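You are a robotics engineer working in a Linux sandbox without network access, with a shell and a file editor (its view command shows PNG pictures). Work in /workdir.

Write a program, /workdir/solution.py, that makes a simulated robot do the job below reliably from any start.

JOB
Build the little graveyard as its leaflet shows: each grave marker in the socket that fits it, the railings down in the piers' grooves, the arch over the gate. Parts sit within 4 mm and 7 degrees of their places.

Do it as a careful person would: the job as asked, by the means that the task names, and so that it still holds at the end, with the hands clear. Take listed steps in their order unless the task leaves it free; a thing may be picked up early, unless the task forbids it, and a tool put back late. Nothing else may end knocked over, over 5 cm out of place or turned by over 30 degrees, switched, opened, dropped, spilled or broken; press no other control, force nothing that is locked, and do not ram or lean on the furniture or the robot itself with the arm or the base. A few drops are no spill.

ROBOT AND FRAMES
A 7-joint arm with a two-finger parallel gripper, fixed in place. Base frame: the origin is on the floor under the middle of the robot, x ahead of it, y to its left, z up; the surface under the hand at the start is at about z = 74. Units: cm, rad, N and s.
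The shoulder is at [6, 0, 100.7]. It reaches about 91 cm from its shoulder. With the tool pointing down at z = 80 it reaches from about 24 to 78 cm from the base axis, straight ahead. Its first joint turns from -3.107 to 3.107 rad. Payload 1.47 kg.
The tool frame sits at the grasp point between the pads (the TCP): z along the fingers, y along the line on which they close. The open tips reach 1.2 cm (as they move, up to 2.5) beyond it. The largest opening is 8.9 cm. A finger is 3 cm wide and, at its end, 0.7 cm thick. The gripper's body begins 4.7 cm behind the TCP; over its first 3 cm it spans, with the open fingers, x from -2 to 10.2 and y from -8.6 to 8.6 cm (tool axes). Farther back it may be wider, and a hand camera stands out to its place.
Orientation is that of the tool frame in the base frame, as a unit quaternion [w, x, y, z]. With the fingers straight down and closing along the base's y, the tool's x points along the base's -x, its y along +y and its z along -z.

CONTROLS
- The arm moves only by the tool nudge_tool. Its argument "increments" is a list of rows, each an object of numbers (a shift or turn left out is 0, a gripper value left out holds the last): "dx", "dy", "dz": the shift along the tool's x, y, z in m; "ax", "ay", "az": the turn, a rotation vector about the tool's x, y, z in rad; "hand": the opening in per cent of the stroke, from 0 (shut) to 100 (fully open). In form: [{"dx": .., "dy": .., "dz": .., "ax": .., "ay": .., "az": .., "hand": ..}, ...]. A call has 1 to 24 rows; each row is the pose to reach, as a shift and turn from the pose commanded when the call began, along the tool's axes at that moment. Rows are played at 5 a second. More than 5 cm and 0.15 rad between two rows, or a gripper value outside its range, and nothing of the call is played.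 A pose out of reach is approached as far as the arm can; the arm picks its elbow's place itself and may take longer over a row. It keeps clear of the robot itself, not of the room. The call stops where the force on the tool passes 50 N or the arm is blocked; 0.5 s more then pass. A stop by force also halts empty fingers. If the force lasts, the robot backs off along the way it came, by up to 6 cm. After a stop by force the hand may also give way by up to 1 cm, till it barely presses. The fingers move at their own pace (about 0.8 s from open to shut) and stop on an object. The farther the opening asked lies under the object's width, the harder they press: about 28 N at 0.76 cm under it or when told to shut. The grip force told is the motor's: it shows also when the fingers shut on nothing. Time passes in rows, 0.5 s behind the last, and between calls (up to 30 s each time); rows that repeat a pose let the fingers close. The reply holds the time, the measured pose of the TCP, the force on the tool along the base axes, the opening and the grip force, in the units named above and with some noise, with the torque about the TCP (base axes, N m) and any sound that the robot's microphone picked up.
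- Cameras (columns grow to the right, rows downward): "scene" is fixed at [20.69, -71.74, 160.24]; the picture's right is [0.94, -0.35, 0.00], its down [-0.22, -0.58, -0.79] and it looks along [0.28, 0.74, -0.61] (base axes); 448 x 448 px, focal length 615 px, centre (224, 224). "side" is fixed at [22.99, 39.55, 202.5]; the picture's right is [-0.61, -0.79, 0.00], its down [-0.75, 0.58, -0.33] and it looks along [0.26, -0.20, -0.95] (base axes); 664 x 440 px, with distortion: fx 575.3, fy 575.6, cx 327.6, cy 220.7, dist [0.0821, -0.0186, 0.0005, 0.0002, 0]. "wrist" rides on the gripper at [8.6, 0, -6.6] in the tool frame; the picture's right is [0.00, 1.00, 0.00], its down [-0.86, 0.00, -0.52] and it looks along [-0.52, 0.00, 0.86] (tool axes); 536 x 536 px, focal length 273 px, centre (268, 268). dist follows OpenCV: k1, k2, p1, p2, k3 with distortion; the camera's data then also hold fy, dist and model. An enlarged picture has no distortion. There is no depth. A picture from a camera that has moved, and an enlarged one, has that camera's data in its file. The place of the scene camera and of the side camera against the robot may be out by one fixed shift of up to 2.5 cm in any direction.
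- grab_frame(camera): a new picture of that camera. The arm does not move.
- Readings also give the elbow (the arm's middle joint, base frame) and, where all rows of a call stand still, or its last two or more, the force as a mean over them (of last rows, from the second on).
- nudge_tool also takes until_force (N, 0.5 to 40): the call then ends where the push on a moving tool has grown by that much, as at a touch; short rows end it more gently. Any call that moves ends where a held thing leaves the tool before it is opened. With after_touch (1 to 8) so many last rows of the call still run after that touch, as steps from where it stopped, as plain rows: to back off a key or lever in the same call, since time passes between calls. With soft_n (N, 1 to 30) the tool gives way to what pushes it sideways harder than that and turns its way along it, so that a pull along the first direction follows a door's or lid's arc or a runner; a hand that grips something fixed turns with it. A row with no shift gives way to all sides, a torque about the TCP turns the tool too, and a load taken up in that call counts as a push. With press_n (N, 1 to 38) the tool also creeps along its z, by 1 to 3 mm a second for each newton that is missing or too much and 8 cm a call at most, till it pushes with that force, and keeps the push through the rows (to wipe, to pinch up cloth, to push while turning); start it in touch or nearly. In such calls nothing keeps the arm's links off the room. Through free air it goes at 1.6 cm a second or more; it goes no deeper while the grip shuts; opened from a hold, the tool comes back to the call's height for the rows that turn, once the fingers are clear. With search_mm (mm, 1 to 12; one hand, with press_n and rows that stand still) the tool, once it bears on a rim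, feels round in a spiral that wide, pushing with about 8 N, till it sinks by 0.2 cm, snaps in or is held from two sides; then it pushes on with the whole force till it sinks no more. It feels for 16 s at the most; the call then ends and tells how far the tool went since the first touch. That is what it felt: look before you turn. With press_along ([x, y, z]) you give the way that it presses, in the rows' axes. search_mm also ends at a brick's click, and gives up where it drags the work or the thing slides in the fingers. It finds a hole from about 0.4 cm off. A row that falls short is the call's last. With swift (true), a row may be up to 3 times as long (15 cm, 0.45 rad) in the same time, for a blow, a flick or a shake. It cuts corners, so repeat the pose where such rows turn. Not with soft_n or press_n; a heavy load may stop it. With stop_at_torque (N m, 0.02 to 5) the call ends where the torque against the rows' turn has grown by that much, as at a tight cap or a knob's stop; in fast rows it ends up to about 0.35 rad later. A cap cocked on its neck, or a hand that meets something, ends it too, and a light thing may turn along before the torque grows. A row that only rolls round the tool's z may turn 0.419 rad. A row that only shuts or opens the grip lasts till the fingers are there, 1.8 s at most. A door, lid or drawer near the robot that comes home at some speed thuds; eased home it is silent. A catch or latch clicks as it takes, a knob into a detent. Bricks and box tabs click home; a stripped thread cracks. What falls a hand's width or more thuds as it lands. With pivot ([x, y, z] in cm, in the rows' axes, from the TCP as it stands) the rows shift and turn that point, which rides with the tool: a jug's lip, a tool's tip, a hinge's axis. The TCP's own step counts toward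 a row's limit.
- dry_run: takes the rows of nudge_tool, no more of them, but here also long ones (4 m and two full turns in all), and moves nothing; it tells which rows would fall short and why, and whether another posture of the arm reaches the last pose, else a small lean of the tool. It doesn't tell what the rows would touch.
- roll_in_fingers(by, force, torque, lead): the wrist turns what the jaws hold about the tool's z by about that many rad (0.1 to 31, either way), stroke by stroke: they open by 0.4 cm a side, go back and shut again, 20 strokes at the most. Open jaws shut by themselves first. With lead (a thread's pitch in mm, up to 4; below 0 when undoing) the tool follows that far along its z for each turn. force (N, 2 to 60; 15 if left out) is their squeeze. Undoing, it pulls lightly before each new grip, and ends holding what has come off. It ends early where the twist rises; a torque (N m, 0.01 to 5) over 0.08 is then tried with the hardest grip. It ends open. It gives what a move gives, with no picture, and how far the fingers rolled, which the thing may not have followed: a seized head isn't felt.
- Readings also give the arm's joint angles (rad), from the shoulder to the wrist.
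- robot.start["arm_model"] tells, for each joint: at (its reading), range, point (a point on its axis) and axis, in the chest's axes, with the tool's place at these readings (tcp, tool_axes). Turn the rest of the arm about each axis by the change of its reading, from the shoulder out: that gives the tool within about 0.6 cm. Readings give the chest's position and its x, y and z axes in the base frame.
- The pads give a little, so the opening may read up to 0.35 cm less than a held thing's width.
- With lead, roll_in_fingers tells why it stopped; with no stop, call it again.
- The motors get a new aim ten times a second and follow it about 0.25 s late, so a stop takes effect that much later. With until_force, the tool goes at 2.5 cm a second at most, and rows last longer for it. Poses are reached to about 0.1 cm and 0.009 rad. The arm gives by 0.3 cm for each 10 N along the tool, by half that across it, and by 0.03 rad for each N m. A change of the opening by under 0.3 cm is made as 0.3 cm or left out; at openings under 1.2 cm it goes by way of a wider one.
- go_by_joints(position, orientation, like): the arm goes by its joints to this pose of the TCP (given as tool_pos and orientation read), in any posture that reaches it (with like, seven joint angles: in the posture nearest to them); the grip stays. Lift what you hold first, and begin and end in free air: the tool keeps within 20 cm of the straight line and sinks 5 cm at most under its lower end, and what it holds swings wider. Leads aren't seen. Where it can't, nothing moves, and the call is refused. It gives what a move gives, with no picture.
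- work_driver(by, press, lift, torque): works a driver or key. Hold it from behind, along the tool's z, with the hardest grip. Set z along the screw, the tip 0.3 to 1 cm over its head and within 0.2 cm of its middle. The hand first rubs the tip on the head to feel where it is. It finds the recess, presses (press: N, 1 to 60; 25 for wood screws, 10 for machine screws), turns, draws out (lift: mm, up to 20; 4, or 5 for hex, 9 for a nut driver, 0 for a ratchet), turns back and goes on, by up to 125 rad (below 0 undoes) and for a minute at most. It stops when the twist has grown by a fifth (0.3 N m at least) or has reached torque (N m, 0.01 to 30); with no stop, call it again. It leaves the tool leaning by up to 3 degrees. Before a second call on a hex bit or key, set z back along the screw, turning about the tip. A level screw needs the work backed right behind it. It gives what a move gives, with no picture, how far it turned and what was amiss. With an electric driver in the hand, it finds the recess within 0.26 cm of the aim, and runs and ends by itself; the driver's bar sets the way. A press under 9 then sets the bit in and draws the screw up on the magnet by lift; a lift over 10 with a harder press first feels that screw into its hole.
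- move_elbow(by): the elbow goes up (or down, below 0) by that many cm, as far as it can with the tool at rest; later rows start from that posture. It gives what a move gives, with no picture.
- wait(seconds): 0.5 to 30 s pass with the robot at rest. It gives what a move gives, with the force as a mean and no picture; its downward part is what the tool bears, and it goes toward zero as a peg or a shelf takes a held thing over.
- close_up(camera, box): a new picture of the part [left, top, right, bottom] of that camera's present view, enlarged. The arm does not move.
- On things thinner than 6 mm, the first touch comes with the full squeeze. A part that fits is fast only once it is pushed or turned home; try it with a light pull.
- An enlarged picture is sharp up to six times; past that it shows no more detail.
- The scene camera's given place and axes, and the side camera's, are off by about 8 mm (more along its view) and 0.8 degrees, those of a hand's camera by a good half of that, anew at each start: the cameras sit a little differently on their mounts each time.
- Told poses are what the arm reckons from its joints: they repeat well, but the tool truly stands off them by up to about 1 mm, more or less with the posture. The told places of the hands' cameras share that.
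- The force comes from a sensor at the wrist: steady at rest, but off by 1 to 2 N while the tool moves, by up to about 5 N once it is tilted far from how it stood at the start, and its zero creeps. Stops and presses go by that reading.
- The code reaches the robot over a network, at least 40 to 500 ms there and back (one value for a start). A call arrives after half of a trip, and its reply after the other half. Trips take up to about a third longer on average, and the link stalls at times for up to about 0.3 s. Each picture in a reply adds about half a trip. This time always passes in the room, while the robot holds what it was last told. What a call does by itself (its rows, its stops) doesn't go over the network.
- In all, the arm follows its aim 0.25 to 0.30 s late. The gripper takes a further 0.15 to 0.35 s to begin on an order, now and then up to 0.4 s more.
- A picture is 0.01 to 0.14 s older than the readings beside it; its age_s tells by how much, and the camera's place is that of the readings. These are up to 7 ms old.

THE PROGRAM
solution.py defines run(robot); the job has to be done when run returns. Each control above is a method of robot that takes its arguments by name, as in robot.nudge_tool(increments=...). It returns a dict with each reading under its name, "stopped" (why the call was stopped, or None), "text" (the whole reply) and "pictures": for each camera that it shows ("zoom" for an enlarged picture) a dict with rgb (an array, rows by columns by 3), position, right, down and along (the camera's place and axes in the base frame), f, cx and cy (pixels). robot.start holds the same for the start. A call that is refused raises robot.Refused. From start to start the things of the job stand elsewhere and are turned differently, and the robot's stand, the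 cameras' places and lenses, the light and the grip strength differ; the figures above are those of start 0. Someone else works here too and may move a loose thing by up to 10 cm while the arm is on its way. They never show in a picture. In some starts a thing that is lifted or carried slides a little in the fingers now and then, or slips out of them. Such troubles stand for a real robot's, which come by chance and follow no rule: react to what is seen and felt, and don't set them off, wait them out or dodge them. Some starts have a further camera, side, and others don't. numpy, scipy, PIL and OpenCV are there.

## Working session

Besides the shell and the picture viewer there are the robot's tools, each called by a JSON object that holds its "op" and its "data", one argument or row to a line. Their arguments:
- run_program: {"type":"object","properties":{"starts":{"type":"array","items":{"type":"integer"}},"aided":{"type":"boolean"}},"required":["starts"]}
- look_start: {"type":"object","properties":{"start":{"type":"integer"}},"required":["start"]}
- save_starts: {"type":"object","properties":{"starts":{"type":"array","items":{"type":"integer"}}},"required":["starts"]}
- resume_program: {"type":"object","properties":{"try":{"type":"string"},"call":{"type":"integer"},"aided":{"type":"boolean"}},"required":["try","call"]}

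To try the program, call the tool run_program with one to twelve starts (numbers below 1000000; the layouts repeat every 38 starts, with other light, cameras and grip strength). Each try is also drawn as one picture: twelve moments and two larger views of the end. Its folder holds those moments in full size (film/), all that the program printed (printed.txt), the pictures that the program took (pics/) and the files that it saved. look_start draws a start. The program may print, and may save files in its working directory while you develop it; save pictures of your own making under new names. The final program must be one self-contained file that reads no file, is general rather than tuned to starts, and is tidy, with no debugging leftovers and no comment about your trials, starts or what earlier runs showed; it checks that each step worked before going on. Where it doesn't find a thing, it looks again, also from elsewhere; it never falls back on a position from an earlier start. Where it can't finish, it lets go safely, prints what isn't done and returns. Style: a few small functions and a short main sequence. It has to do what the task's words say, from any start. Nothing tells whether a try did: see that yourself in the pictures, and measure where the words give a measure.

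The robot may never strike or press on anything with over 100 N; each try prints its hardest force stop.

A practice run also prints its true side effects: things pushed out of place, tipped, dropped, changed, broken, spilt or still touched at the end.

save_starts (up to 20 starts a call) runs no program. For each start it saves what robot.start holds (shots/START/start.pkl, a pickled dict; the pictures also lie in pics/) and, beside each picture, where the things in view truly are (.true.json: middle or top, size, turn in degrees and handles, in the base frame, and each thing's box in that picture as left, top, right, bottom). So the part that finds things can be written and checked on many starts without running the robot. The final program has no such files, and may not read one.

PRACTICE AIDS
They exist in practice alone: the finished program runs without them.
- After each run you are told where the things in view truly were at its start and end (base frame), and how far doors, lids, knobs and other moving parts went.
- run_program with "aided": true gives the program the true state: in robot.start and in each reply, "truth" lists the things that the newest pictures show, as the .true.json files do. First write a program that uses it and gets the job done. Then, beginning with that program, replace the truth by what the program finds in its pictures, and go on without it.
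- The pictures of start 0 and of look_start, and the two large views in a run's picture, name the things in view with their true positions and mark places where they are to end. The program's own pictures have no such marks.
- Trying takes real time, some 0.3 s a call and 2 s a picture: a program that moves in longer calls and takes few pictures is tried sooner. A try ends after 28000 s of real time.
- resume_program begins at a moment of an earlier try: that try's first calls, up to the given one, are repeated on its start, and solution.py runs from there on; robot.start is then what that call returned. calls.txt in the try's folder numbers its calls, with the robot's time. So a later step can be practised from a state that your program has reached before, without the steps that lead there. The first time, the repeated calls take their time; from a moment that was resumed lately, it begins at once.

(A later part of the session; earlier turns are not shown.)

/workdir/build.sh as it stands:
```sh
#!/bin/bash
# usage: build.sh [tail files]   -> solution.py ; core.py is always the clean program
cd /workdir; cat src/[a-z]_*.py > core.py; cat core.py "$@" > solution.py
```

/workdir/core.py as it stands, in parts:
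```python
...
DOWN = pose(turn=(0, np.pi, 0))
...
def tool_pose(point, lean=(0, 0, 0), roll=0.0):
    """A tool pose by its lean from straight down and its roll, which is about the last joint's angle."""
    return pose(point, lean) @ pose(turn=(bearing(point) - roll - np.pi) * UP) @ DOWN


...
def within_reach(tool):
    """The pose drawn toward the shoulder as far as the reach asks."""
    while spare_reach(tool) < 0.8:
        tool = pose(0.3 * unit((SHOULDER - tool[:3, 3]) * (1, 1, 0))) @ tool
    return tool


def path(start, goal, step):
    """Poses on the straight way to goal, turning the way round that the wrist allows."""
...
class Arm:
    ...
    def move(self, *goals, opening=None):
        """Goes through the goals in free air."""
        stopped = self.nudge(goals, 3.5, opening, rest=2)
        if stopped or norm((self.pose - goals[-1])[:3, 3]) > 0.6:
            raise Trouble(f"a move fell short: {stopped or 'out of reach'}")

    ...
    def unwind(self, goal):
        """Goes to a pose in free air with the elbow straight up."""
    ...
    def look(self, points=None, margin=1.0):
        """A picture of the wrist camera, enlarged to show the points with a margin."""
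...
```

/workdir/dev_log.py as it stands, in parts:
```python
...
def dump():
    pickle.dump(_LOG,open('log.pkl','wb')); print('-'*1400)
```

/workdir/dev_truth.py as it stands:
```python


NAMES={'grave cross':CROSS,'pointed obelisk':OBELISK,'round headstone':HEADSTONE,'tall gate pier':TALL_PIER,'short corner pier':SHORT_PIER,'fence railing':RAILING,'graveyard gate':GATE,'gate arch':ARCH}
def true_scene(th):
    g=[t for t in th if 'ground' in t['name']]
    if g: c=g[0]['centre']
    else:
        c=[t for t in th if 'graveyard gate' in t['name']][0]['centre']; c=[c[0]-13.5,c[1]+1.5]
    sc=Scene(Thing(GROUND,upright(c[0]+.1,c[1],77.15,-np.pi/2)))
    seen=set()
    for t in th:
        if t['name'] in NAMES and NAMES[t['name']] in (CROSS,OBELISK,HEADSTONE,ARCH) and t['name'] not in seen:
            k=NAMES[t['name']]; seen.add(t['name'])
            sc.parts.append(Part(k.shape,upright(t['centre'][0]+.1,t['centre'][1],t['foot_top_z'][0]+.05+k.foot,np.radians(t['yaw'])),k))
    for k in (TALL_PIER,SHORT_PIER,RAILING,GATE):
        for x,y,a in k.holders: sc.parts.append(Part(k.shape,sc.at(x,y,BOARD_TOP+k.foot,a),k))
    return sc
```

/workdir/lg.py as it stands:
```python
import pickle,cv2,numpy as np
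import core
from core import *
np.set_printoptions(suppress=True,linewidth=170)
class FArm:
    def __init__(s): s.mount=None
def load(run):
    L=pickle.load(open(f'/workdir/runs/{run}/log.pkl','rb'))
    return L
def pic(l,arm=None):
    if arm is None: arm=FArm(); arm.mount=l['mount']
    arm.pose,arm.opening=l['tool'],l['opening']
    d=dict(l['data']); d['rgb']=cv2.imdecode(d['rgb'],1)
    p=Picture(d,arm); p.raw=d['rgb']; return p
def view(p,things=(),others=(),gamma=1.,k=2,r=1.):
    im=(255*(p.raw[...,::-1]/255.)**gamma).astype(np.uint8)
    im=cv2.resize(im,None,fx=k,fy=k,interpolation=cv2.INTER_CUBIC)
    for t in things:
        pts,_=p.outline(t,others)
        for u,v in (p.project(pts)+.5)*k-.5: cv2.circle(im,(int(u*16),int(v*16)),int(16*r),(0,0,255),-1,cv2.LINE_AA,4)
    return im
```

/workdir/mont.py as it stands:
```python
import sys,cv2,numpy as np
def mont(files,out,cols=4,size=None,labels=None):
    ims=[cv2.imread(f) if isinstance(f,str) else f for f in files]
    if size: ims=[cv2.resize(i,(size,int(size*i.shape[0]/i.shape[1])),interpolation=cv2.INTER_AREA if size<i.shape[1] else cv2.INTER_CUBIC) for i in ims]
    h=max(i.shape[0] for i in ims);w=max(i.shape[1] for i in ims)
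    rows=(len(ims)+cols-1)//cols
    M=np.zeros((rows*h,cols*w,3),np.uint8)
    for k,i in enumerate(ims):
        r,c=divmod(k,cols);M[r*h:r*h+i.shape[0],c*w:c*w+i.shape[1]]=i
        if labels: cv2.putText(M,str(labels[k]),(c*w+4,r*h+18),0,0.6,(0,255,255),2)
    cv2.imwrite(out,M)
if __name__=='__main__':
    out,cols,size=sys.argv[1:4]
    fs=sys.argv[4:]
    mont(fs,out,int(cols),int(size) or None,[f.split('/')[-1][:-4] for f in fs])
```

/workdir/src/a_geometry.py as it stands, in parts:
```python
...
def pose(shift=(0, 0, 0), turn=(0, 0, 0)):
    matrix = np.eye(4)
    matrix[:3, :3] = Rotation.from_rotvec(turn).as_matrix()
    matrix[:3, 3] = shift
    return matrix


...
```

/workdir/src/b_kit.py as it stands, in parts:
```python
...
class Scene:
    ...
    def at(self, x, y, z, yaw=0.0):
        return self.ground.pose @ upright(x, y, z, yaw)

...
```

View /workdir/start0/pics/000_scene.png

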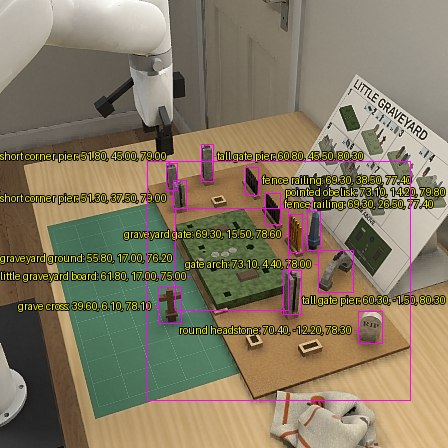

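```bash
cd /workdir; ls runs/010_start1 | head -20; ls runs/010_start1/film; ls shots | head -50; ls shots/3 shots/3/pics; cat tab.py; cat t2.py; head -c 1500 runs/010_start6/calls.txt
```

```text
calls.txt
dbg_001_run_site.jpg
dbg_002_run_site.jpg
dbg_003_confirm_cross.jpg
dbg_004_confirm_cross.jpg
dbg_005_sight_cross.jpg
dbg_006_sight_cross.jpg
dbg_007_aim_site.jpg
dbg_008_confirm_cross.jpg
dbg_009_confirm_obelisk.jpg
dbg_010_confirm_obelisk.jpg
dbg_011_sight_obelisk.jpg
dbg_012_sight_obelisk.jpg
dbg_013_aim_site.jpg
dbg_014_confirm_obelisk.jpg
dbg_015_confirm_headstone.jpg
dbg_016_confirm_headstone.jpg
dbg_017_sight_headstone.jpg
dbg_018_sight_headstone.jpg
dbg_019_aim_site.jpg
00_0s.png
01_26s.png
02_61s.png
03_92s.png
04_125s.png
05_160s.png
06_214s.png
07_268s.png
08_335s.png
09_412s.png
10_539s.png
11_636s.png
0
1
10
11
12
13
14
15
16
17
18
19
2
20
21
22
23
24
25
26
27
28
29
3
30
31
32
33
34
35
36
37
4
5
6
7
8
9
shots/3:
pics
start.pkl

shots/3/pics:
000_scene.json
000_scene.png
000_scene.true.json
000_side.json
000_side.png
000_side.true.json
000_wrist.json
000_wrist.png
000_wrist.true.json
import json,pickle,numpy as np,glob
def truth(s):
    th={}
    for cam in ['scene','wrist','side']:
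        try: d=json.load(open(f'/workdir/shots/{s}/pics/000_{cam}.true.json'))
        except Exception as e: continue
        for t in d['things']:
            th[(t['name'],tuple(t.get('centre',[])))]=t
    return list(th.values())
if __name__=='__main__':
  fixed={}
  for s in range(38):
    th=truth(s)
    st=pickle.load(open(f'shots/{s}/start.pkl','rb'))
    b=[t for t in th if 'ground' in t['name']]
    if not b:
        b=dict([t for t in th if 'graveyard gate' in t['name']][0]); b['centre']=[b['centre'][0]-13.5,b['centre'][1]+1.5,0]
    else: b=b[0]
    print('---',s,'ground',b['centre'],b['yaw'],'tool',st['tool_pos'],st['orientation'],len(st['pictures']), st['chest position'], st['joint angles'])
    a=np.radians(b['yaw']);R=np.array([[np.cos(a),np.sin(a)],[-np.sin(a),np.cos(a)]])
    for t in sorted(th,key=lambda t:t['name']):
        if 'yaw' not in t: print('   ',t); continue
        p=R@(np.array(t['centre'][:2])-b['centre'][:2])
        if t['name'].split()[-1] in ('cross','headstone','obelisk','arch'):
            print(f"   {t['name']:20s} {p[0]:6.1f} {p[1]:6.1f} yaw {(t['yaw']-b['yaw']+180)%360-180:6.0f} abs {t['centre']} size {t['size']} tilt {t['tilt']} z {t['foot_top_z']}")
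        else:
            fixed.setdefault((t['name'],round(p[0],1),round(p[1],1),t['yaw']-b['yaw'],tuple(t['size']),tuple(t['foot_top_z'])),[]).append(s)
  for k,v in fixed.items(): print('FIX',k,len(v))
import time,sys
from core import *
exec(open('dev_truth.py').read())
from tab import truth
for s in map(int,sys.argv[1:]):
    sc=true_scene(truth(s)); out=[]; t0=time.time()
    for k in KINDS:
        for p in [p for p in sc.parts if p.kind is k]:
            goals=sc.free_places(k)
            pl=next(plans(sc,p,goals),None)
            if pl is None: out.append(f'{k.name}:NONE{p.pose[:2,3].round()}'); p.pose=goals[0]; p.built=True; continue
            tool=pl.pick_pose(p); tilt=np.degrees(np.arccos(np.clip(-pl.hold[2,2],-1,1)))
            r=room(sc,p,p.pose,tool,pl); r2=room(sc,p,pl.goal,pl.goal@pl.hold,replace(pl,lean=0))
            if tilt>1 or pl.lean or min(r,r2)<.6 or (pl.width>2.1): out.append(f'{k.name}:w{pl.width} t{tilt:.0f} l{np.degrees(pl.lean):.0f} c{r:.1f}/{r2:.1f}')
            p.pose=pl.goal; p.built=True
    print(s,len(sc.parts),round(time.time()-t0,1),' | '.join(out),flush=True)
1 2.3 s go_by_joints
2 3.7 s nudge_tool
3 5.2 s nudge_tool
4 5.5 s close_up
5 10.1 s nudge_tool
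6 10.3 s close_up
7 14.9 s nudge_tool
8 15.1 s close_up
9 19.1 s nudge_tool
10 19.3 s close_up
11 23.5 s nudge_tool
12 23.7 s close_up
13 27.7 s nudge_tool
14 27.9 s close_up
15 34.3 s nudge_tool
16 36.1 s nudge_tool
17 36.3 s close_up
18 38.0 s nudge_tool
19 39.3 s nudge_tool
20 40.7 s nudge_tool
21 45.3 s nudge_tool
22 45.5 s close_up
23 47.1 s nudge_tool
24 48.5 s nudge_tool
25 49.9 s nudge_tool
26 51.3 s nudge_tool
27 53.7 s nudge_tool
28 57.1 s nudge_tool
29 60.6 s nudge_tool
30 60.9 s close_up
31 66.2 s nudge_tool
32 66.5 s close_up
33 68.1 s nudge_tool
34 69.5 s nudge_tool
35 70.9 s nudge_tool
36 73.5 s nudge_tool
37 74.7 s nudge_tool
38 78.1 s nudge_tool
39 80.5 s nudge_tool
40 82.8 s nudge_tool
41 83.1 s close_up
42 89.5 s nudge_tool
43 90.9 s nudge_tool
44 91.1 s close_up
45 92.7 s nudge_tool
46 97.3 s nudge_tool
47 97.5 s close_up
48 99.1 s nudge_tool
49 100.5 s nudge_tool
50 102.9 s nudge_tool
51 106.1 s nudge_tool
52 108.2 s nudge_tool
53 108.4 s grab_frame
```

```bash
cd /workdir; cat > /tmp/a.py <<'E'
import sys; sys.path.insert(0,'/workdir')
from lg import *
from mont import mont
L=load('010_start4')
ims=[cv2.imdecode(l['data']['rgb'],1)[...,::-1] for l in L[:6]]
print([i.shape for i in ims], L[0]['data'].keys(), L[0]['data']['f'])
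mont(ims,'v/a.png',3,520)
E
python /tmp/a.py; ls runs/010_start4/pics | head; python - <<'E'
import pickle
for s in range(0,38,3):
    st=pickle.load(open(f'/workdir/shots/{s}/start.pkl','rb')); print(s,st['tool_pos'],st['orientation'],st['chest position'])
E
```

```text
[(536, 536, 3), (536, 536, 3), (536, 536, 3), (536, 536, 3), (536, 536, 3), (536, 536, 3)] dict_keys(['position', 'right', 'down', 'along', 'f', 'cx', 'cy', 'age_s', 'rgb']) 932.8
000_scene.json
000_scene.png
000_side.json
000_side.png
000_wrist.json
000_wrist.png
005_zoom.json
005_zoom.png
008_zoom.json
008_zoom.png
0 [45.27, 28.33, 100.06] [0.0, -0.001, 1.0, 0.0] [0.0, -0.0, 100.7]
3 [46.24, -22.61, 100.19] [0.0, -0.001, 1.0, 0.0] [0.0, -0.0, 100.71]
6 [25.38, 33.75, 106.58] [0.0, 0.0, 1.0, 0.0] [0.0, -0.01, 100.71]
9 [46.15, 3.53, 104.84] [0.0, -0.001, 1.0, 0.001] [-0.01, -0.02, 100.69]
12 [46.2, 26.86, 101.37] [0.002, -0.002, 1.0, -0.002] [-0.0, 0.01, 100.69]
15 [46.03, 27.07, 99.45] [0.0, -0.001, 1.0, 0.0] [-0.01, 0.0, 100.69]
18 [41.58, -6.69, 101.63] [0.0, -0.001, 1.0, 0.0] [0.01, -0.0, 100.69]
21 [45.45, 8.85, 99.41] [0.0, 0.0, 1.0, 0.0] [-0.02, 0.01, 100.69]
24 [27.26, -27.82, 107.47] [0.0, 0.001, 1.0, 0.001] [0.0, 0.01, 100.7]
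27 [40.64, -22.19, 103.62] [0.0, 0.0, 1.0, 0.0] [0.02, -0.01, 100.68]
30 [42.37, 10.16, 107.93] [0.0, 0.001, 1.0, 0.001] [0.01, -0.01, 100.69]
33 [28.75, -27.79, 101.18] [0.0, 0.0, 1.0, 0.0] [-0.01, -0.02, 100.71]
36 [36.17, 2.26, 109.12] [0.001, -0.002, 1.0, -0.003] [0.0, 0.01, 100.69]
```

View /workdir/v/a.png

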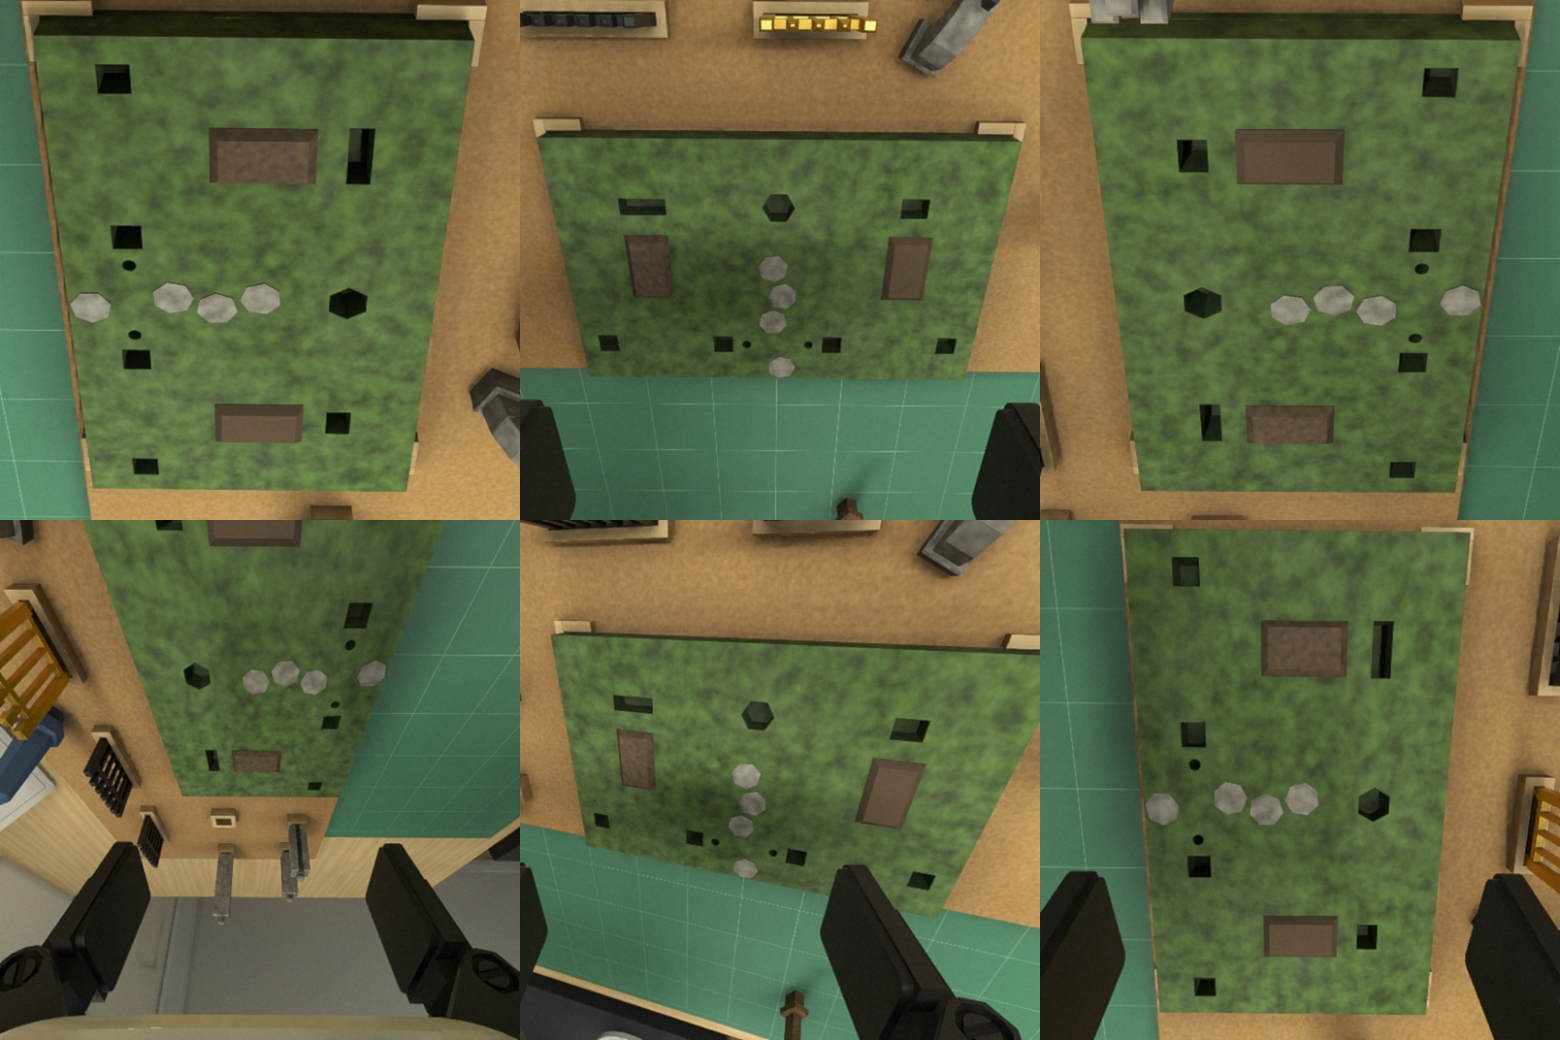

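```bash
cd /workdir; cat > dev_run2.py <<'E'
def run(robot):
    arm=Arm(robot); th=list(robot.start['truth'])
    sc=true_scene(th); g=sc.ground
    arm.unwind(tool_pose((62,0,108))); arm.move(arm.pose,opening=8.9)
    arm.look(); 
    for i,(x,y,z,yaw) in enumerate([(-20,0,22,np.pi),(0,6,22,np.pi/2),(20,0,22,0),(0,0,14,0),(0,2,14,np.pi/2),(0,0,14,np.pi)]):
        tool=within_reach(sc.at(x,y,z,yaw+np.pi)@DOWN@pose(turn=[(0,0,0),(0,0,0),(0,0,0),(0,-.4,0),(0.3,0,0),(0,.3,0)][i]))
        arm.move(tool,opening=8.9); arm.look(g.corners)
    for x,y,yaw in [(-22,6,2.8),(-20,12,1.57),(-6,10,0.3),(0,12,1.57),(6,10,2.8),(20,12,1.57),(26,6,0.3),(22,-10,0.6),(2,-12,2.6)]:
        arm.move(within_reach(sc.at(x,y,23,yaw+np.pi)@DOWN)); arm.look()
    _LOG[0]['truth']=th+robot.grab_frame(camera='scene')['truth']
    dump()
E
./build.sh dev_truth.py dev_log.py dev_run2.py
```

```text
(no output)
```

{"op": "run_program", "data": {
  "starts": [3,7,9,12,15,19,21,24,27,30],
  "aided": true
}}

```text
start 3: the program ran to its end; ended at 66 s after 35 calls; force stops 0; side effects: none; picture: runs/011_start3/film.png
truly, at the start (base frame, cm): short corner pier middle [56.3, 22.5, 79.0], turned -90.0 degrees; tall gate pier middle [65.8, 30.5, 80.3], turned 0.0 degrees; tall gate pier middle [65.3, -16.5, 80.3], turned -90.0 degrees; short corner pier middle [56.8, 30.0, 79.0], turned 0.0 degrees; fence railing middle [74.3, 23.5, 77.4], turned -90.0 degrees; fence railing middle [74.3, 11.5, 77.4], turned -90.0 degrees; graveyard gate middle [74.3, 0.5, 78.6], turned -90.0 degrees; gate arch middle [75.5, -17.1, 78.0], turned 157.0 degrees; round headstone middle [71.7, -30.2, 78.3], turned -28.0 degrees; pointed obelisk middle [72.7, -9.5, 79.8], turned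 -151.0 degrees; grave cross middle [61.1, -22.8, 79.0], turned -43.0 degrees; tea towel middle [59.8, -45.3, 76.0], its own corners [[59.1, -58.5, 74.1], [65.8, -47.1, 74.2], [54.1, -34.8, 74.1], [57.1, -53.7, 75.9]], 23% lying open; graveyard ground middle [60.8, 2.0, 76.2], turned -90.0 degrees; little graveyard board middle [66.8, 2.0, 75.0], turned -90.0 degrees
truly, at the end (base frame, cm): short corner pier middle [56.3, 22.5, 79.0], turned -90.0 degrees; tall gate pier middle [65.8, 30.5, 80.3], turned 0.0 degrees; tall gate pier middle [65.3, -16.5, 80.3], turned -90.0 degrees; short corner pier middle [56.8, 30.0, 79.0], turned 0.0 degrees; fence railing middle [74.3, 23.5, 77.4], turned -90.0 degrees; fence railing middle [74.3, 11.5, 77.4], turned -90.0 degrees; graveyard gate middle [74.3, 0.5, 78.6], turned -90.0 degrees; gate arch middle [75.5, -17.1, 78.0], turned 157.0 degrees; round headstone middle [71.7, -30.2, 78.3], turned -28.0 degrees; pointed obelisk middle [72.7, -9.5, 79.8], turned -151.0 degrees; grave cross middle [61.1, -22.8, 79.0], turned -43.0 degrees; graveyard ground middle [60.8, 2.0, 76.2], turned -90.0 degrees; little graveyard board middle [66.8, 2.0, 75.0], turned -90.0 degrees
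 -0.80  
  t39 nudge step 3.5 op None {} -> [ 69.58  20.95 100.12] err [ 0.1   0.07 -0.03] rot 0.3 F [-0.3  0.1  0.1] w 8.88 q3 0.01 q7 0.32  
  t43 nudge step 3.5 op None {} -> [ 70.9    7.96 100.24] err [ 0.   -0.04  0.09] rot 0.1 F [-0.2  0.   0.2] w 8.88 q3 -0.21 q7 1.33  
  t46 nudge step 3.5 op None {} -> [ 72.9    2.05 100.16] err [0.   0.05 0.01] rot 0.3 F [-0.2  0.2  0. ] w 8.88 q3 -0.02 q7 0.02  
  t50 nudge step 3.5 op None {} -> [ 70.85  -4.03 100.14] err [-0.05 -0.03 -0.01] rot 0.3 F [-0.3  0.4  0.2] w 8.88 q3 0.16 q7 -1.24  
  t54 nudge step 3.5 op None {} -> [ 70.67 -17.36 100.15] err [0.09 0.02 0.  ] rot 0.3 F [-0.1  0.  -0.1] w 8.88 q3 -0.05 q7 -0.27  
  t58 nudge step 3.5 op None {} -> [ 66.84 -24.04 100.13] err [-0.06 -0.04 -0.02] rot 0.1 F [ 0.   0.1 -0.1] w 8.88 q3 -0.26 q7 0.82  
  t61 nudge step 3.5 op None {} -> [ 50.95 -19.97 100.09] err [ 0.05  0.03 -0.06] rot 0.3 F [-0.2  0.1 -0.1] w 8.88 q3 -0.27 q7 0.54  
  t66 nudge step 3.5 op None {} -> [ 4.8780e+01 -1.0000e-02  1.0021e+02] err [-0.12 -0.01  0.06] rot 0.4 F [ 0.1  0.2 -0.4] w 8.88 q3 -0.10 q7 -1.02  
-----------------------------------------------------------------------------------------------------------------------------------------------------------------------------------------------------------------------------------------------------------------------------------------------------------------------------------------------------------------------------------------------------------------------------------------------------------------------------------------------------------------------------------------------------------------------------------------------------------------------------------------------------------------------------------------------------------------------------------------------------------------------------------------------------------------------------------------------------------------------------------------------------------------------------------------------------------------------------------------------------------------------------------------------------------------------------------------------------------------------------------------------------------------------------------------------------------------------------------------------------------------------------------------------------------------------------------------------------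---------------------------------------------------------------------------------------------------

start 7: the program ran to its end; ended at 69 s after 35 calls; force stops 0; side effects: none; picture: runs/011_start7/film.png
truly, at the start (base frame, cm): short corner pier middle [56.3, 2.5, 79.0], turned -90.0 degrees; tall gate pier middle [65.8, 10.5, 80.3], turned 0.0 degrees; tall gate pier middle [65.3, -36.5, 80.3], turned -90.0 degrees; short corner pier middle [56.8, 10.0, 79.0], turned 0.0 degrees; fence railing middle [74.3, 3.5, 77.4], turned -90.0 degrees; fence railing middle [74.3, -8.5, 77.4], turned -90.0 degrees; graveyard gate middle [74.3, -19.5, 78.6], turned -90.0 degrees; gate arch middle [72.8, -39.8, 78.0], turned -48.0 degrees; round headstone middle [67.5, -50.0, 78.3], turned -4.0 degrees; pointed obelisk middle [71.1, -0.3, 79.8], turned -2.0 degrees; grave cross middle [57.0, -47.7, 79.0], turned 60.0 degrees; graveyard ground middle [60.8, -18.0, 76.2], turned -90.0 degrees; little graveyard board middle [66.8, -18.0, 75.0], turned -90.0 degrees
truly, at the end (base frame, cm): short corner pier middle [56.3, 2.5, 79.0], turned -90.0 degrees; tall gate pier middle [65.8, 10.5, 80.3], turned 0.0 degrees; tall gate pier middle [65.3, -36.5, 80.3], turned -90.0 degrees; short corner pier middle [56.8, 10.0, 79.0], turned 0.0 degrees; fence railing middle [74.3, 3.5, 77.4], turned -90.0 degrees; fence railing middle [74.3, -8.5, 77.4], turned -90.0 degrees; graveyard gate middle [74.3, -19.5, 78.6], turned -90.0 degrees; gate arch middle [72.8, -39.8, 78.0], turned -48.0 degrees; round headstone middle [67.5, -50.0, 78.3], turned -4.0 degrees; pointed obelisk middle [71.1, -0.3, 79.8], turned -2.0 degrees; grave cross middle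 [57.0, -47.7, 79.0], turned 60.0 degrees; graveyard ground middle [60.8, -18.0, 76.2], turned -90.0 degrees; little graveyard board middle [66.8, -18.0, 75.0], turned -90.0 degrees
.4] w 8.88 q3 0.21 q7 -1.11  
  t41 nudge step 3.5 op None {} -> [ 72.85   2.04 100.16] err [-0.05  0.04  0.01] rot 0.1 F [0.2 0.  0.1] w 8.88 q3 0.00 q7 0.03  
  t45 nudge step 3.5 op None {} -> [ 70.88 -12.05 100.11] err [-0.02 -0.05 -0.04] rot 0.2 F [ 0.2 -0.1  0.3] w 8.88 q3 -0.21 q7 1.03  
  t49 nudge step 3.5 op None {} -> [ 70.61 -17.38 100.2 ] err [ 0.03 -0.    0.05] rot 0.3 F [ 0.1  0.  -0.1] w 8.88 q3 -0.02 q7 -0.27  
  t53 nudge step 3.5 op None {} -> [ 68.65 -23.11 100.19] err [0.   0.06 0.04] rot 0.3 F [0.1 0.  0.2] w 8.88 q3 0.14 q7 -1.54  
  t57 nudge step 3.5 op None {} -> [ 64.01 -32.98 100.09] err [-0.02 -0.02 -0.06] rot 0.4 F [ 0.  -0.1  0.2] w 8.88 q3 -0.05 q7 -0.53  
  t60 nudge step 3.5 op None {} -> [ 60.09 -39.11 100.21] err [-0.   -0.03  0.06] rot 0.2 F [0.1 0.  0.2] w 8.88 q3 -0.24 q7 0.58  
  t63 nudge step 3.5 op None {} -> [ 50.96 -39.97 100.11] err [ 0.06  0.03 -0.04] rot 0.1 F [ 0.  -0.2  0.2] w 8.88 q3 -0.24 q7 0.18  
  t68 nudge step 3.5 op None {} -> [ 48.92 -20.01 100.15] err [ 0.02 -0.01  0.  ] rot 0.3 F [ 0.2 -0.1  0.2] w 8.88 q3 0.00 q7 -1.46  
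--------------------------------------------------------------------------------------------------------------------------------------------------------------------------------------------------------------------------------------------------------------------------------------------------------------------------------------------------------------------------------------------------------------------------------------------------------------------------------------------------------------------------------------------------------------------------------------------------------------------------------------------------------------------------------------------------------------------------------------------------------------------------------------------------------------------------------------------------------------------------------------------------------------------------------------------------------------------------------------------------------------------------------------------------------------------------------------------------------------------------------------------------------------------------------------------------------------------------------------------------------------------------------------------------------------------------------------------------------------------------------------------------------------------------------------------------------

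start 9: the program ran to its end; ended at 65 s after 35 calls; force stops 0; side effects: none; picture: runs/011_start9/film.png
truly, at the start (base frame, cm): short corner pier middle [51.3, 12.5, 79.0], turned -90.0 degrees; tall gate pier middle [60.8, 20.5, 80.3], turned 0.0 degrees; tall gate pier middle [60.3, -26.5, 80.3], turned -90.0 degrees; short corner pier middle [51.8, 20.0, 79.0], turned 0.0 degrees; fence railing middle [69.3, 13.5, 77.4], turned -90.0 degrees; fence railing middle [69.3, 1.5, 77.4], turned -90.0 degrees; graveyard gate middle [69.3, -9.5, 78.6], turned -90.0 degrees; gate arch middle [75.3, -11.1, 78.0], turned -75.0 degrees; round headstone middle [70.1, -37.3, 78.3], turned -20.0 degrees; pointed obelisk middle [60.9, 8.2, 79.8], turned -147.0 degrees; grave cross middle [47.6, -29.5, 79.0], turned -109.0 degrees; graveyard ground middle [55.8, -8.0, 76.2], turned -90.0 degrees; little graveyard board middle [61.8, -8.0, 75.0], turned -90.0 degrees
truly, at the end (base frame, cm): short corner pier middle [51.3, 12.5, 79.0], turned -90.0 degrees; tall gate pier middle [60.8, 20.5, 80.3], turned 0.0 degrees; tall gate pier middle [60.3, -26.5, 80.3], turned -90.0 degrees; short corner pier middle [51.8, 20.0, 79.0], turned 0.0 degrees; fence railing middle [69.3, 13.5, 77.4], turned -90.0 degrees; fence railing middle [69.3, 1.5, 77.4], turned -90.0 degrees; graveyard gate middle [69.3, -9.5, 78.6], turned -90.0 degrees; gate arch middle [75.3, -11.1, 78.0], turned -75.0 degrees; round headstone middle [70.1, -37.3, 78.3], turned -20.0 degrees; pointed obelisk middle [60.9, 8.2, 79.8], turned -147.0 degrees; grave cross middle [47.6, -29.5, 79.0], turned -109.0 degrees; graveyard ground middle [55.8, -8.0, 76.2], turned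 -90.0 degrees; little graveyard board middle [61.8, -8.0, 75.0], turned -90.0 degrees
q3 0.18 q7 -0.94  
  t38 nudge step 3.5 op None {} -> [ 67.88  12.03 100.12] err [-0.02  0.03 -0.03] rot 0.2 F [ 0.  -0.1 -0.2] w 8.90 q3 -0.01 q7 0.19  
  t42 nudge step 3.5 op None {} -> [ 65.86  -2.04 100.2 ] err [-0.04 -0.04  0.05] rot 0.2 F [-0.2  0.  -0.1] w 8.90 q3 -0.25 q7 1.17  
  t46 nudge step 3.5 op None {} -> [ 67.89  -8.03 100.15] err [-0.01 -0.03  0.  ] rot 0.3 F [ 0.1 -0.1 -0.1] w 8.90 q3 -0.07 q7 -0.15  
  t49 nudge step 3.5 op None {} -> [ 65.91 -13.95 100.14] err [ 0.01  0.05 -0.01] rot 0.2 F [ 0.   0.1 -0.2] w 8.90 q3 0.09 q7 -1.43  
  t53 nudge step 3.5 op None {} -> [ 66.82 -27.57 100.09] err [ 0.01 -0.06 -0.06] rot 0.4 F [-0.2 -0.1 -0.2] w 8.90 q3 -0.12 q7 -0.46  
  t57 nudge step 3.5 op None {} -> [ 61.89 -33.97 100.18] err [-0.01  0.03  0.03] rot 0.2 F [0.1 0.  0.1] w 8.90 q3 -0.33 q7 0.63  
  t60 nudge step 3.5 op None {} -> [ 45.96 -30.02 100.11] err [ 0.06 -0.02 -0.04] rot 0.4 F [-0.1  0.  -0.1] w 8.90 q3 -0.37 q7 0.30  
  t65 nudge step 3.5 op None {} -> [ 43.77  -9.99 100.17] err [-0.13  0.01  0.02] rot 0.5 F [ 0.1 -0.1  0.1] w 8.90 q3 -0.22 q7 -1.24  
--------------------------------------------------------------------------------------------------------------------------------------------------------------------------------------------------------------------------------------------------------------------------------------------------------------------------------------------------------------------------------------------------------------------------------------------------------------------------------------------------------------------------------------------------------------------------------------------------------------------------------------------------------------------------------------------------------------------------------------------------------------------------------------------------------------------------------------------------------------------------------------------------------------------------------------------------------------------------------------------------------------------------------------------------------------------------------------------------------------------------------------------------------------------------------------------------------------------------------------------------------------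------------------------------------------------------------------------------------------------------------------------------------------------------------------------------------------

start 12: the program ran to its end; ended at 71 s after 35 calls; force stops 0; side effects: none; picture: runs/011_start12/film.png
truly, at the start (base frame, cm): short corner pier middle [51.3, 27.5, 79.0], turned -90.0 degrees; tall gate pier middle [60.8, 35.5, 80.3], turned 0.0 degrees; tall gate pier middle [60.3, -11.5, 80.3], turned -90.0 degrees; short corner pier middle [51.8, 35.0, 79.0], turned 0.0 degrees; fence railing middle [69.3, 28.5, 77.4], turned -90.0 degrees; fence railing middle [69.3, 16.5, 77.4], turned -90.0 degrees; graveyard gate middle [69.3, 5.5, 78.6], turned -90.0 degrees; gate arch middle [71.5, -2.7, 78.0], turned -37.0 degrees; round headstone middle [70.3, -17.1, 78.3], turned 54.0 degrees; pointed obelisk middle [62.9, 24.8, 79.8], turned 32.0 degrees; grave cross middle [38.7, 12.6, 78.1], turned -2.0 degrees; graveyard ground middle [55.8, 7.0, 76.2], turned -90.0 degrees; little graveyard board middle [61.8, 7.0, 75.0], turned -90.0 degrees
truly, at the end (base frame, cm): short corner pier middle [51.3, 27.5, 79.0], turned -90.0 degrees; tall gate pier middle [60.8, 35.5, 80.3], turned 0.0 degrees; tall gate pier middle [60.3, -11.5, 80.3], turned -90.0 degrees; short corner pier middle [51.8, 35.0, 79.0], turned 0.0 degrees; fence railing middle [69.3, 28.5, 77.4], turned -90.0 degrees; fence railing middle [69.3, 16.5, 77.4], turned -90.0 degrees; graveyard gate middle [69.3, 5.5, 78.6], turned -90.0 degrees; gate arch middle [71.5, -2.7, 78.0], turned -37.0 degrees; round headstone middle [70.3, -17.1, 78.3], turned 54.0 degrees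; pointed obelisk middle [62.9, 24.8, 79.8], turned 32.0 degrees; grave cross middle [38.7, 12.6, 78.1], turned -2.0 degrees; graveyard ground middle [55.8, 7.0, 76.2], turned -90.0 degrees; little graveyard board middle [61.8, 7.0, 75.0], turned -90.0 degrees
1] w 8.88 q3 0.20 q7 -0.69  
  t42 nudge step 3.5 op None {} -> [ 67.32  26.77 100.12] err [-0.03  0.01 -0.03] rot 0.1 F [-0.3 -0.1  0.2] w 8.88 q3 -0.01 q7 0.41  
  t46 nudge step 3.5 op None {} -> [ 66.    13.02 100.23] err [0.1  0.02 0.08] rot 0.2 F [-0.1  0.  -0.4] w 8.88 q3 -0.24 q7 1.42  
  t50 nudge step 3.5 op None {} -> [ 67.88   6.95 100.19] err [-0.02 -0.05  0.04] rot 0.4 F [ 0.  -0.2  0. ] w 8.88 q3 -0.07 q7 0.10  
  t54 nudge step 3.5 op None {} -> [ 65.95   1.06 100.09] err [ 0.05  0.06 -0.06] rot 0.4 F [ 0.1 -0.4  0. ] w 8.88 q3 0.10 q7 -1.19  
  t58 nudge step 3.5 op None {} -> [ 67.82 -13.04 100.18] err [-0.08 -0.04  0.03] rot 0.4 F [0.3 0.2 0.4] w 8.88 q3 -0.13 q7 -0.25  
  t62 nudge step 3.5 op None {} -> [ 61.86 -19.01 100.22] err [-0.04 -0.01  0.07] rot 0.5 F [0.2 0.3 0.1] w 8.88 q3 -0.36 q7 0.86  
  t65 nudge step 3.5 op None {} -> [ 45.9  -15.03 100.12] err [-0.   -0.03 -0.03] rot 0.5 F [ 0.1 -0.3 -0.1] w 8.88 q3 -0.34 q7 0.66  
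  t70 nudge step 3.5 op None {} -> [ 44.02   5.05 100.16] err [0.12 0.05 0.01] rot 0.4 F [-0.2 -0.3 -0.2] w 8.88 q3 -0.27 q7 -0.81  
--------------------------------------------------------------------------------------------------------------------------------------------------------------------------------------------------------------------------------------------------------------------------------------------------------------------------------------------------------------------------------------------------------------------------------------------------------------------------------------------------------------------------------------------------------------------------------------------------------------------------------------------------------------------------------------------------------------------------------------------------------------------------------------------------------------------------------------------------------------------------------------------------------------------------------------------------------------------------------------------------------------------------------------------------------------------------------------------------------------------------------------------------------------------------------------------------------------------------------------------------------------------------------------------------------------------------------------------------------------------------------------------------------------------------------------------------------

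start 15: the program ran to its end; ended at 67 s after 35 calls; force stops 0; side effects: none; picture: runs/011_start15/film.png
truly, at the start (base frame, cm): short corner pier middle [51.3, 37.5, 79.0], turned -90.0 degrees; tall gate pier middle [60.8, 45.5, 80.3], turned 0.0 degrees; tall gate pier middle [60.3, -1.5, 80.3], turned -90.0 degrees; short corner pier middle [51.8, 45.0, 79.0], turned 0.0 degrees; fence railing middle [69.3, 38.5, 77.4], turned -90.0 degrees; fence railing middle [69.3, 26.5, 77.4], turned -90.0 degrees; graveyard gate middle [69.3, 15.5, 78.6], turned -90.0 degrees; gate arch middle [73.8, 0.8, 78.0], turned 123.0 degrees; round headstone middle [72.7, -9.8, 78.3], turned -105.0 degrees; pointed obelisk middle [62.7, 38.3, 79.8], turned -42.0 degrees; grave cross middle [40.7, 10.0, 78.1], turned -180.0 degrees; graveyard ground middle [55.8, 17.0, 76.2], turned -90.0 degrees; little graveyard board middle [61.8, 17.0, 75.0], turned -90.0 degrees
truly, at the end (base frame, cm): short corner pier middle [51.3, 37.5, 79.0], turned -90.0 degrees; tall gate pier middle [60.8, 45.5, 80.3], turned 0.0 degrees; tall gate pier middle [60.3, -1.5, 80.3], turned -90.0 degrees; short corner pier middle [51.8, 45.0, 79.0], turned 0.0 degrees; fence railing middle [69.3, 38.5, 77.4], turned -90.0 degrees; fence railing middle [69.3, 26.5, 77.4], turned -90.0 degrees; graveyard gate middle [69.3, 15.5, 78.6], turned -90.0 degrees; gate arch middle [73.8, 0.8, 78.0], turned 123.0 degrees; round headstone middle [72.7, -9.8, 78.3], turned -105.0 degrees; pointed obelisk middle [62.7, 38.3, 79.8], turned -42.0 degrees; grave cross middle [40.7, 10.0, 78.1], turned -180.0 degrees; graveyard ground middle [55.8, 17.0, 76.2], turned -90.0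 degrees; little graveyard board middle [61.8, 17.0, 75.0], turned -90.0 degrees
9 q3 0.18 q7 -0.57  
  t40 nudge step 3.5 op None {} -> [ 63.31  34.23 100.15] err [0.05 0.   0.  ] rot 0.2 F [-0.2  0.  -0.2] w 8.89 q3 0.00 q7 0.54  
  t44 nudge step 3.5 op None {} -> [ 65.88  23.01 100.2 ] err [-0.02  0.01  0.05] rot 0.4 F [-0.1 -0.1 -0.4] w 8.89 q3 -0.22 q7 1.57  
  t48 nudge step 3.5 op None {} -> [ 67.9   17.04 100.12] err [ 0.    0.04 -0.03] rot 0.4 F [ 0.1 -0.1 -0.1] w 8.89 q3 -0.03 q7 0.27  
  t52 nudge step 3.5 op None {} -> [ 65.93  10.96 100.17] err [ 0.03 -0.04  0.02] rot 0.2 F [-0.1  0.  -0.2] w 8.89 q3 0.15 q7 -1.01  
  t55 nudge step 3.5 op None {} -> [ 67.88  -3.01 100.16] err [-0.02 -0.01  0.01] rot 0.2 F [-0.2  0.   0.1] w 8.89 q3 -0.09 q7 -0.07  
  t59 nudge step 3.5 op None {} -> [ 61.9   -9.04 100.22] err [-0.   -0.04  0.07] rot 0.4 F [ 0.2 -0.1 -0.4] w 8.89 q3 -0.29 q7 1.04  
  t62 nudge step 3.5 op None {} -> [ 45.9   -4.9  100.12] err [-0.    0.1  -0.03] rot 0.2 F [ 0.1  0.1 -0.1] w 8.89 q3 -0.24 q7 0.91  
  t67 nudge step 3.5 op None {} -> [ 43.95  15.04 100.08] err [ 0.05  0.04 -0.07] rot 0.6 F [ 0.  -0.2  0. ] w 8.89 q3 -0.20 q7 -0.61  
--------------------------------------------------------------------------------------------------------------------------------------------------------------------------------------------------------------------------------------------------------------------------------------------------------------------------------------------------------------------------------------------------------------------------------------------------------------------------------------------------------------------------------------------------------------------------------------------------------------------------------------------------------------------------------------------------------------------------------------------------------------------------------------------------------------------------------------------------------------------------------------------------------------------------------------------------------------------------------------------------------------------------------------------------------------------------------------------------------------------------------------------------------------------------------------------------------------------------------------------------------------------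------------------------------------------------------------------------------------------------------------------------------------------------------------------------------------

start 19: the program ran to its end; ended at 76 s after 35 calls; force stops 0; side effects: none; picture: runs/011_start19/film.png
truly, at the start (base frame, cm): short corner pier middle [56.3, 12.5, 79.0], turned -90.0 degrees; tall gate pier middle [65.8, 20.5, 80.3], turned 0.0 degrees; tall gate pier middle [65.3, -26.5, 80.3], turned -90.0 degrees; short corner pier middle [56.8, 20.0, 79.0], turned 0.0 degrees; fence railing middle [74.3, 13.5, 77.4], turned -90.0 degrees; fence railing middle [74.3, 1.5, 77.4], turned -90.0 degrees; graveyard gate middle [74.3, -9.5, 78.6], turned -90.0 degrees; gate arch middle [77.7, -1.9, 78.0], turned 96.0 degrees; round headstone middle [72.2, -31.4, 78.3], turned 103.0 degrees; pointed obelisk middle [65.3, 11.5, 79.8], turned -60.0 degrees; grave cross middle [43.2, -34.7, 75.6], turned 140.0 degrees; graveyard ground middle [60.8, -8.0, 76.2], turned -90.0 degrees; little graveyard board middle [66.8, -8.0, 75.0], turned -90.0 degrees
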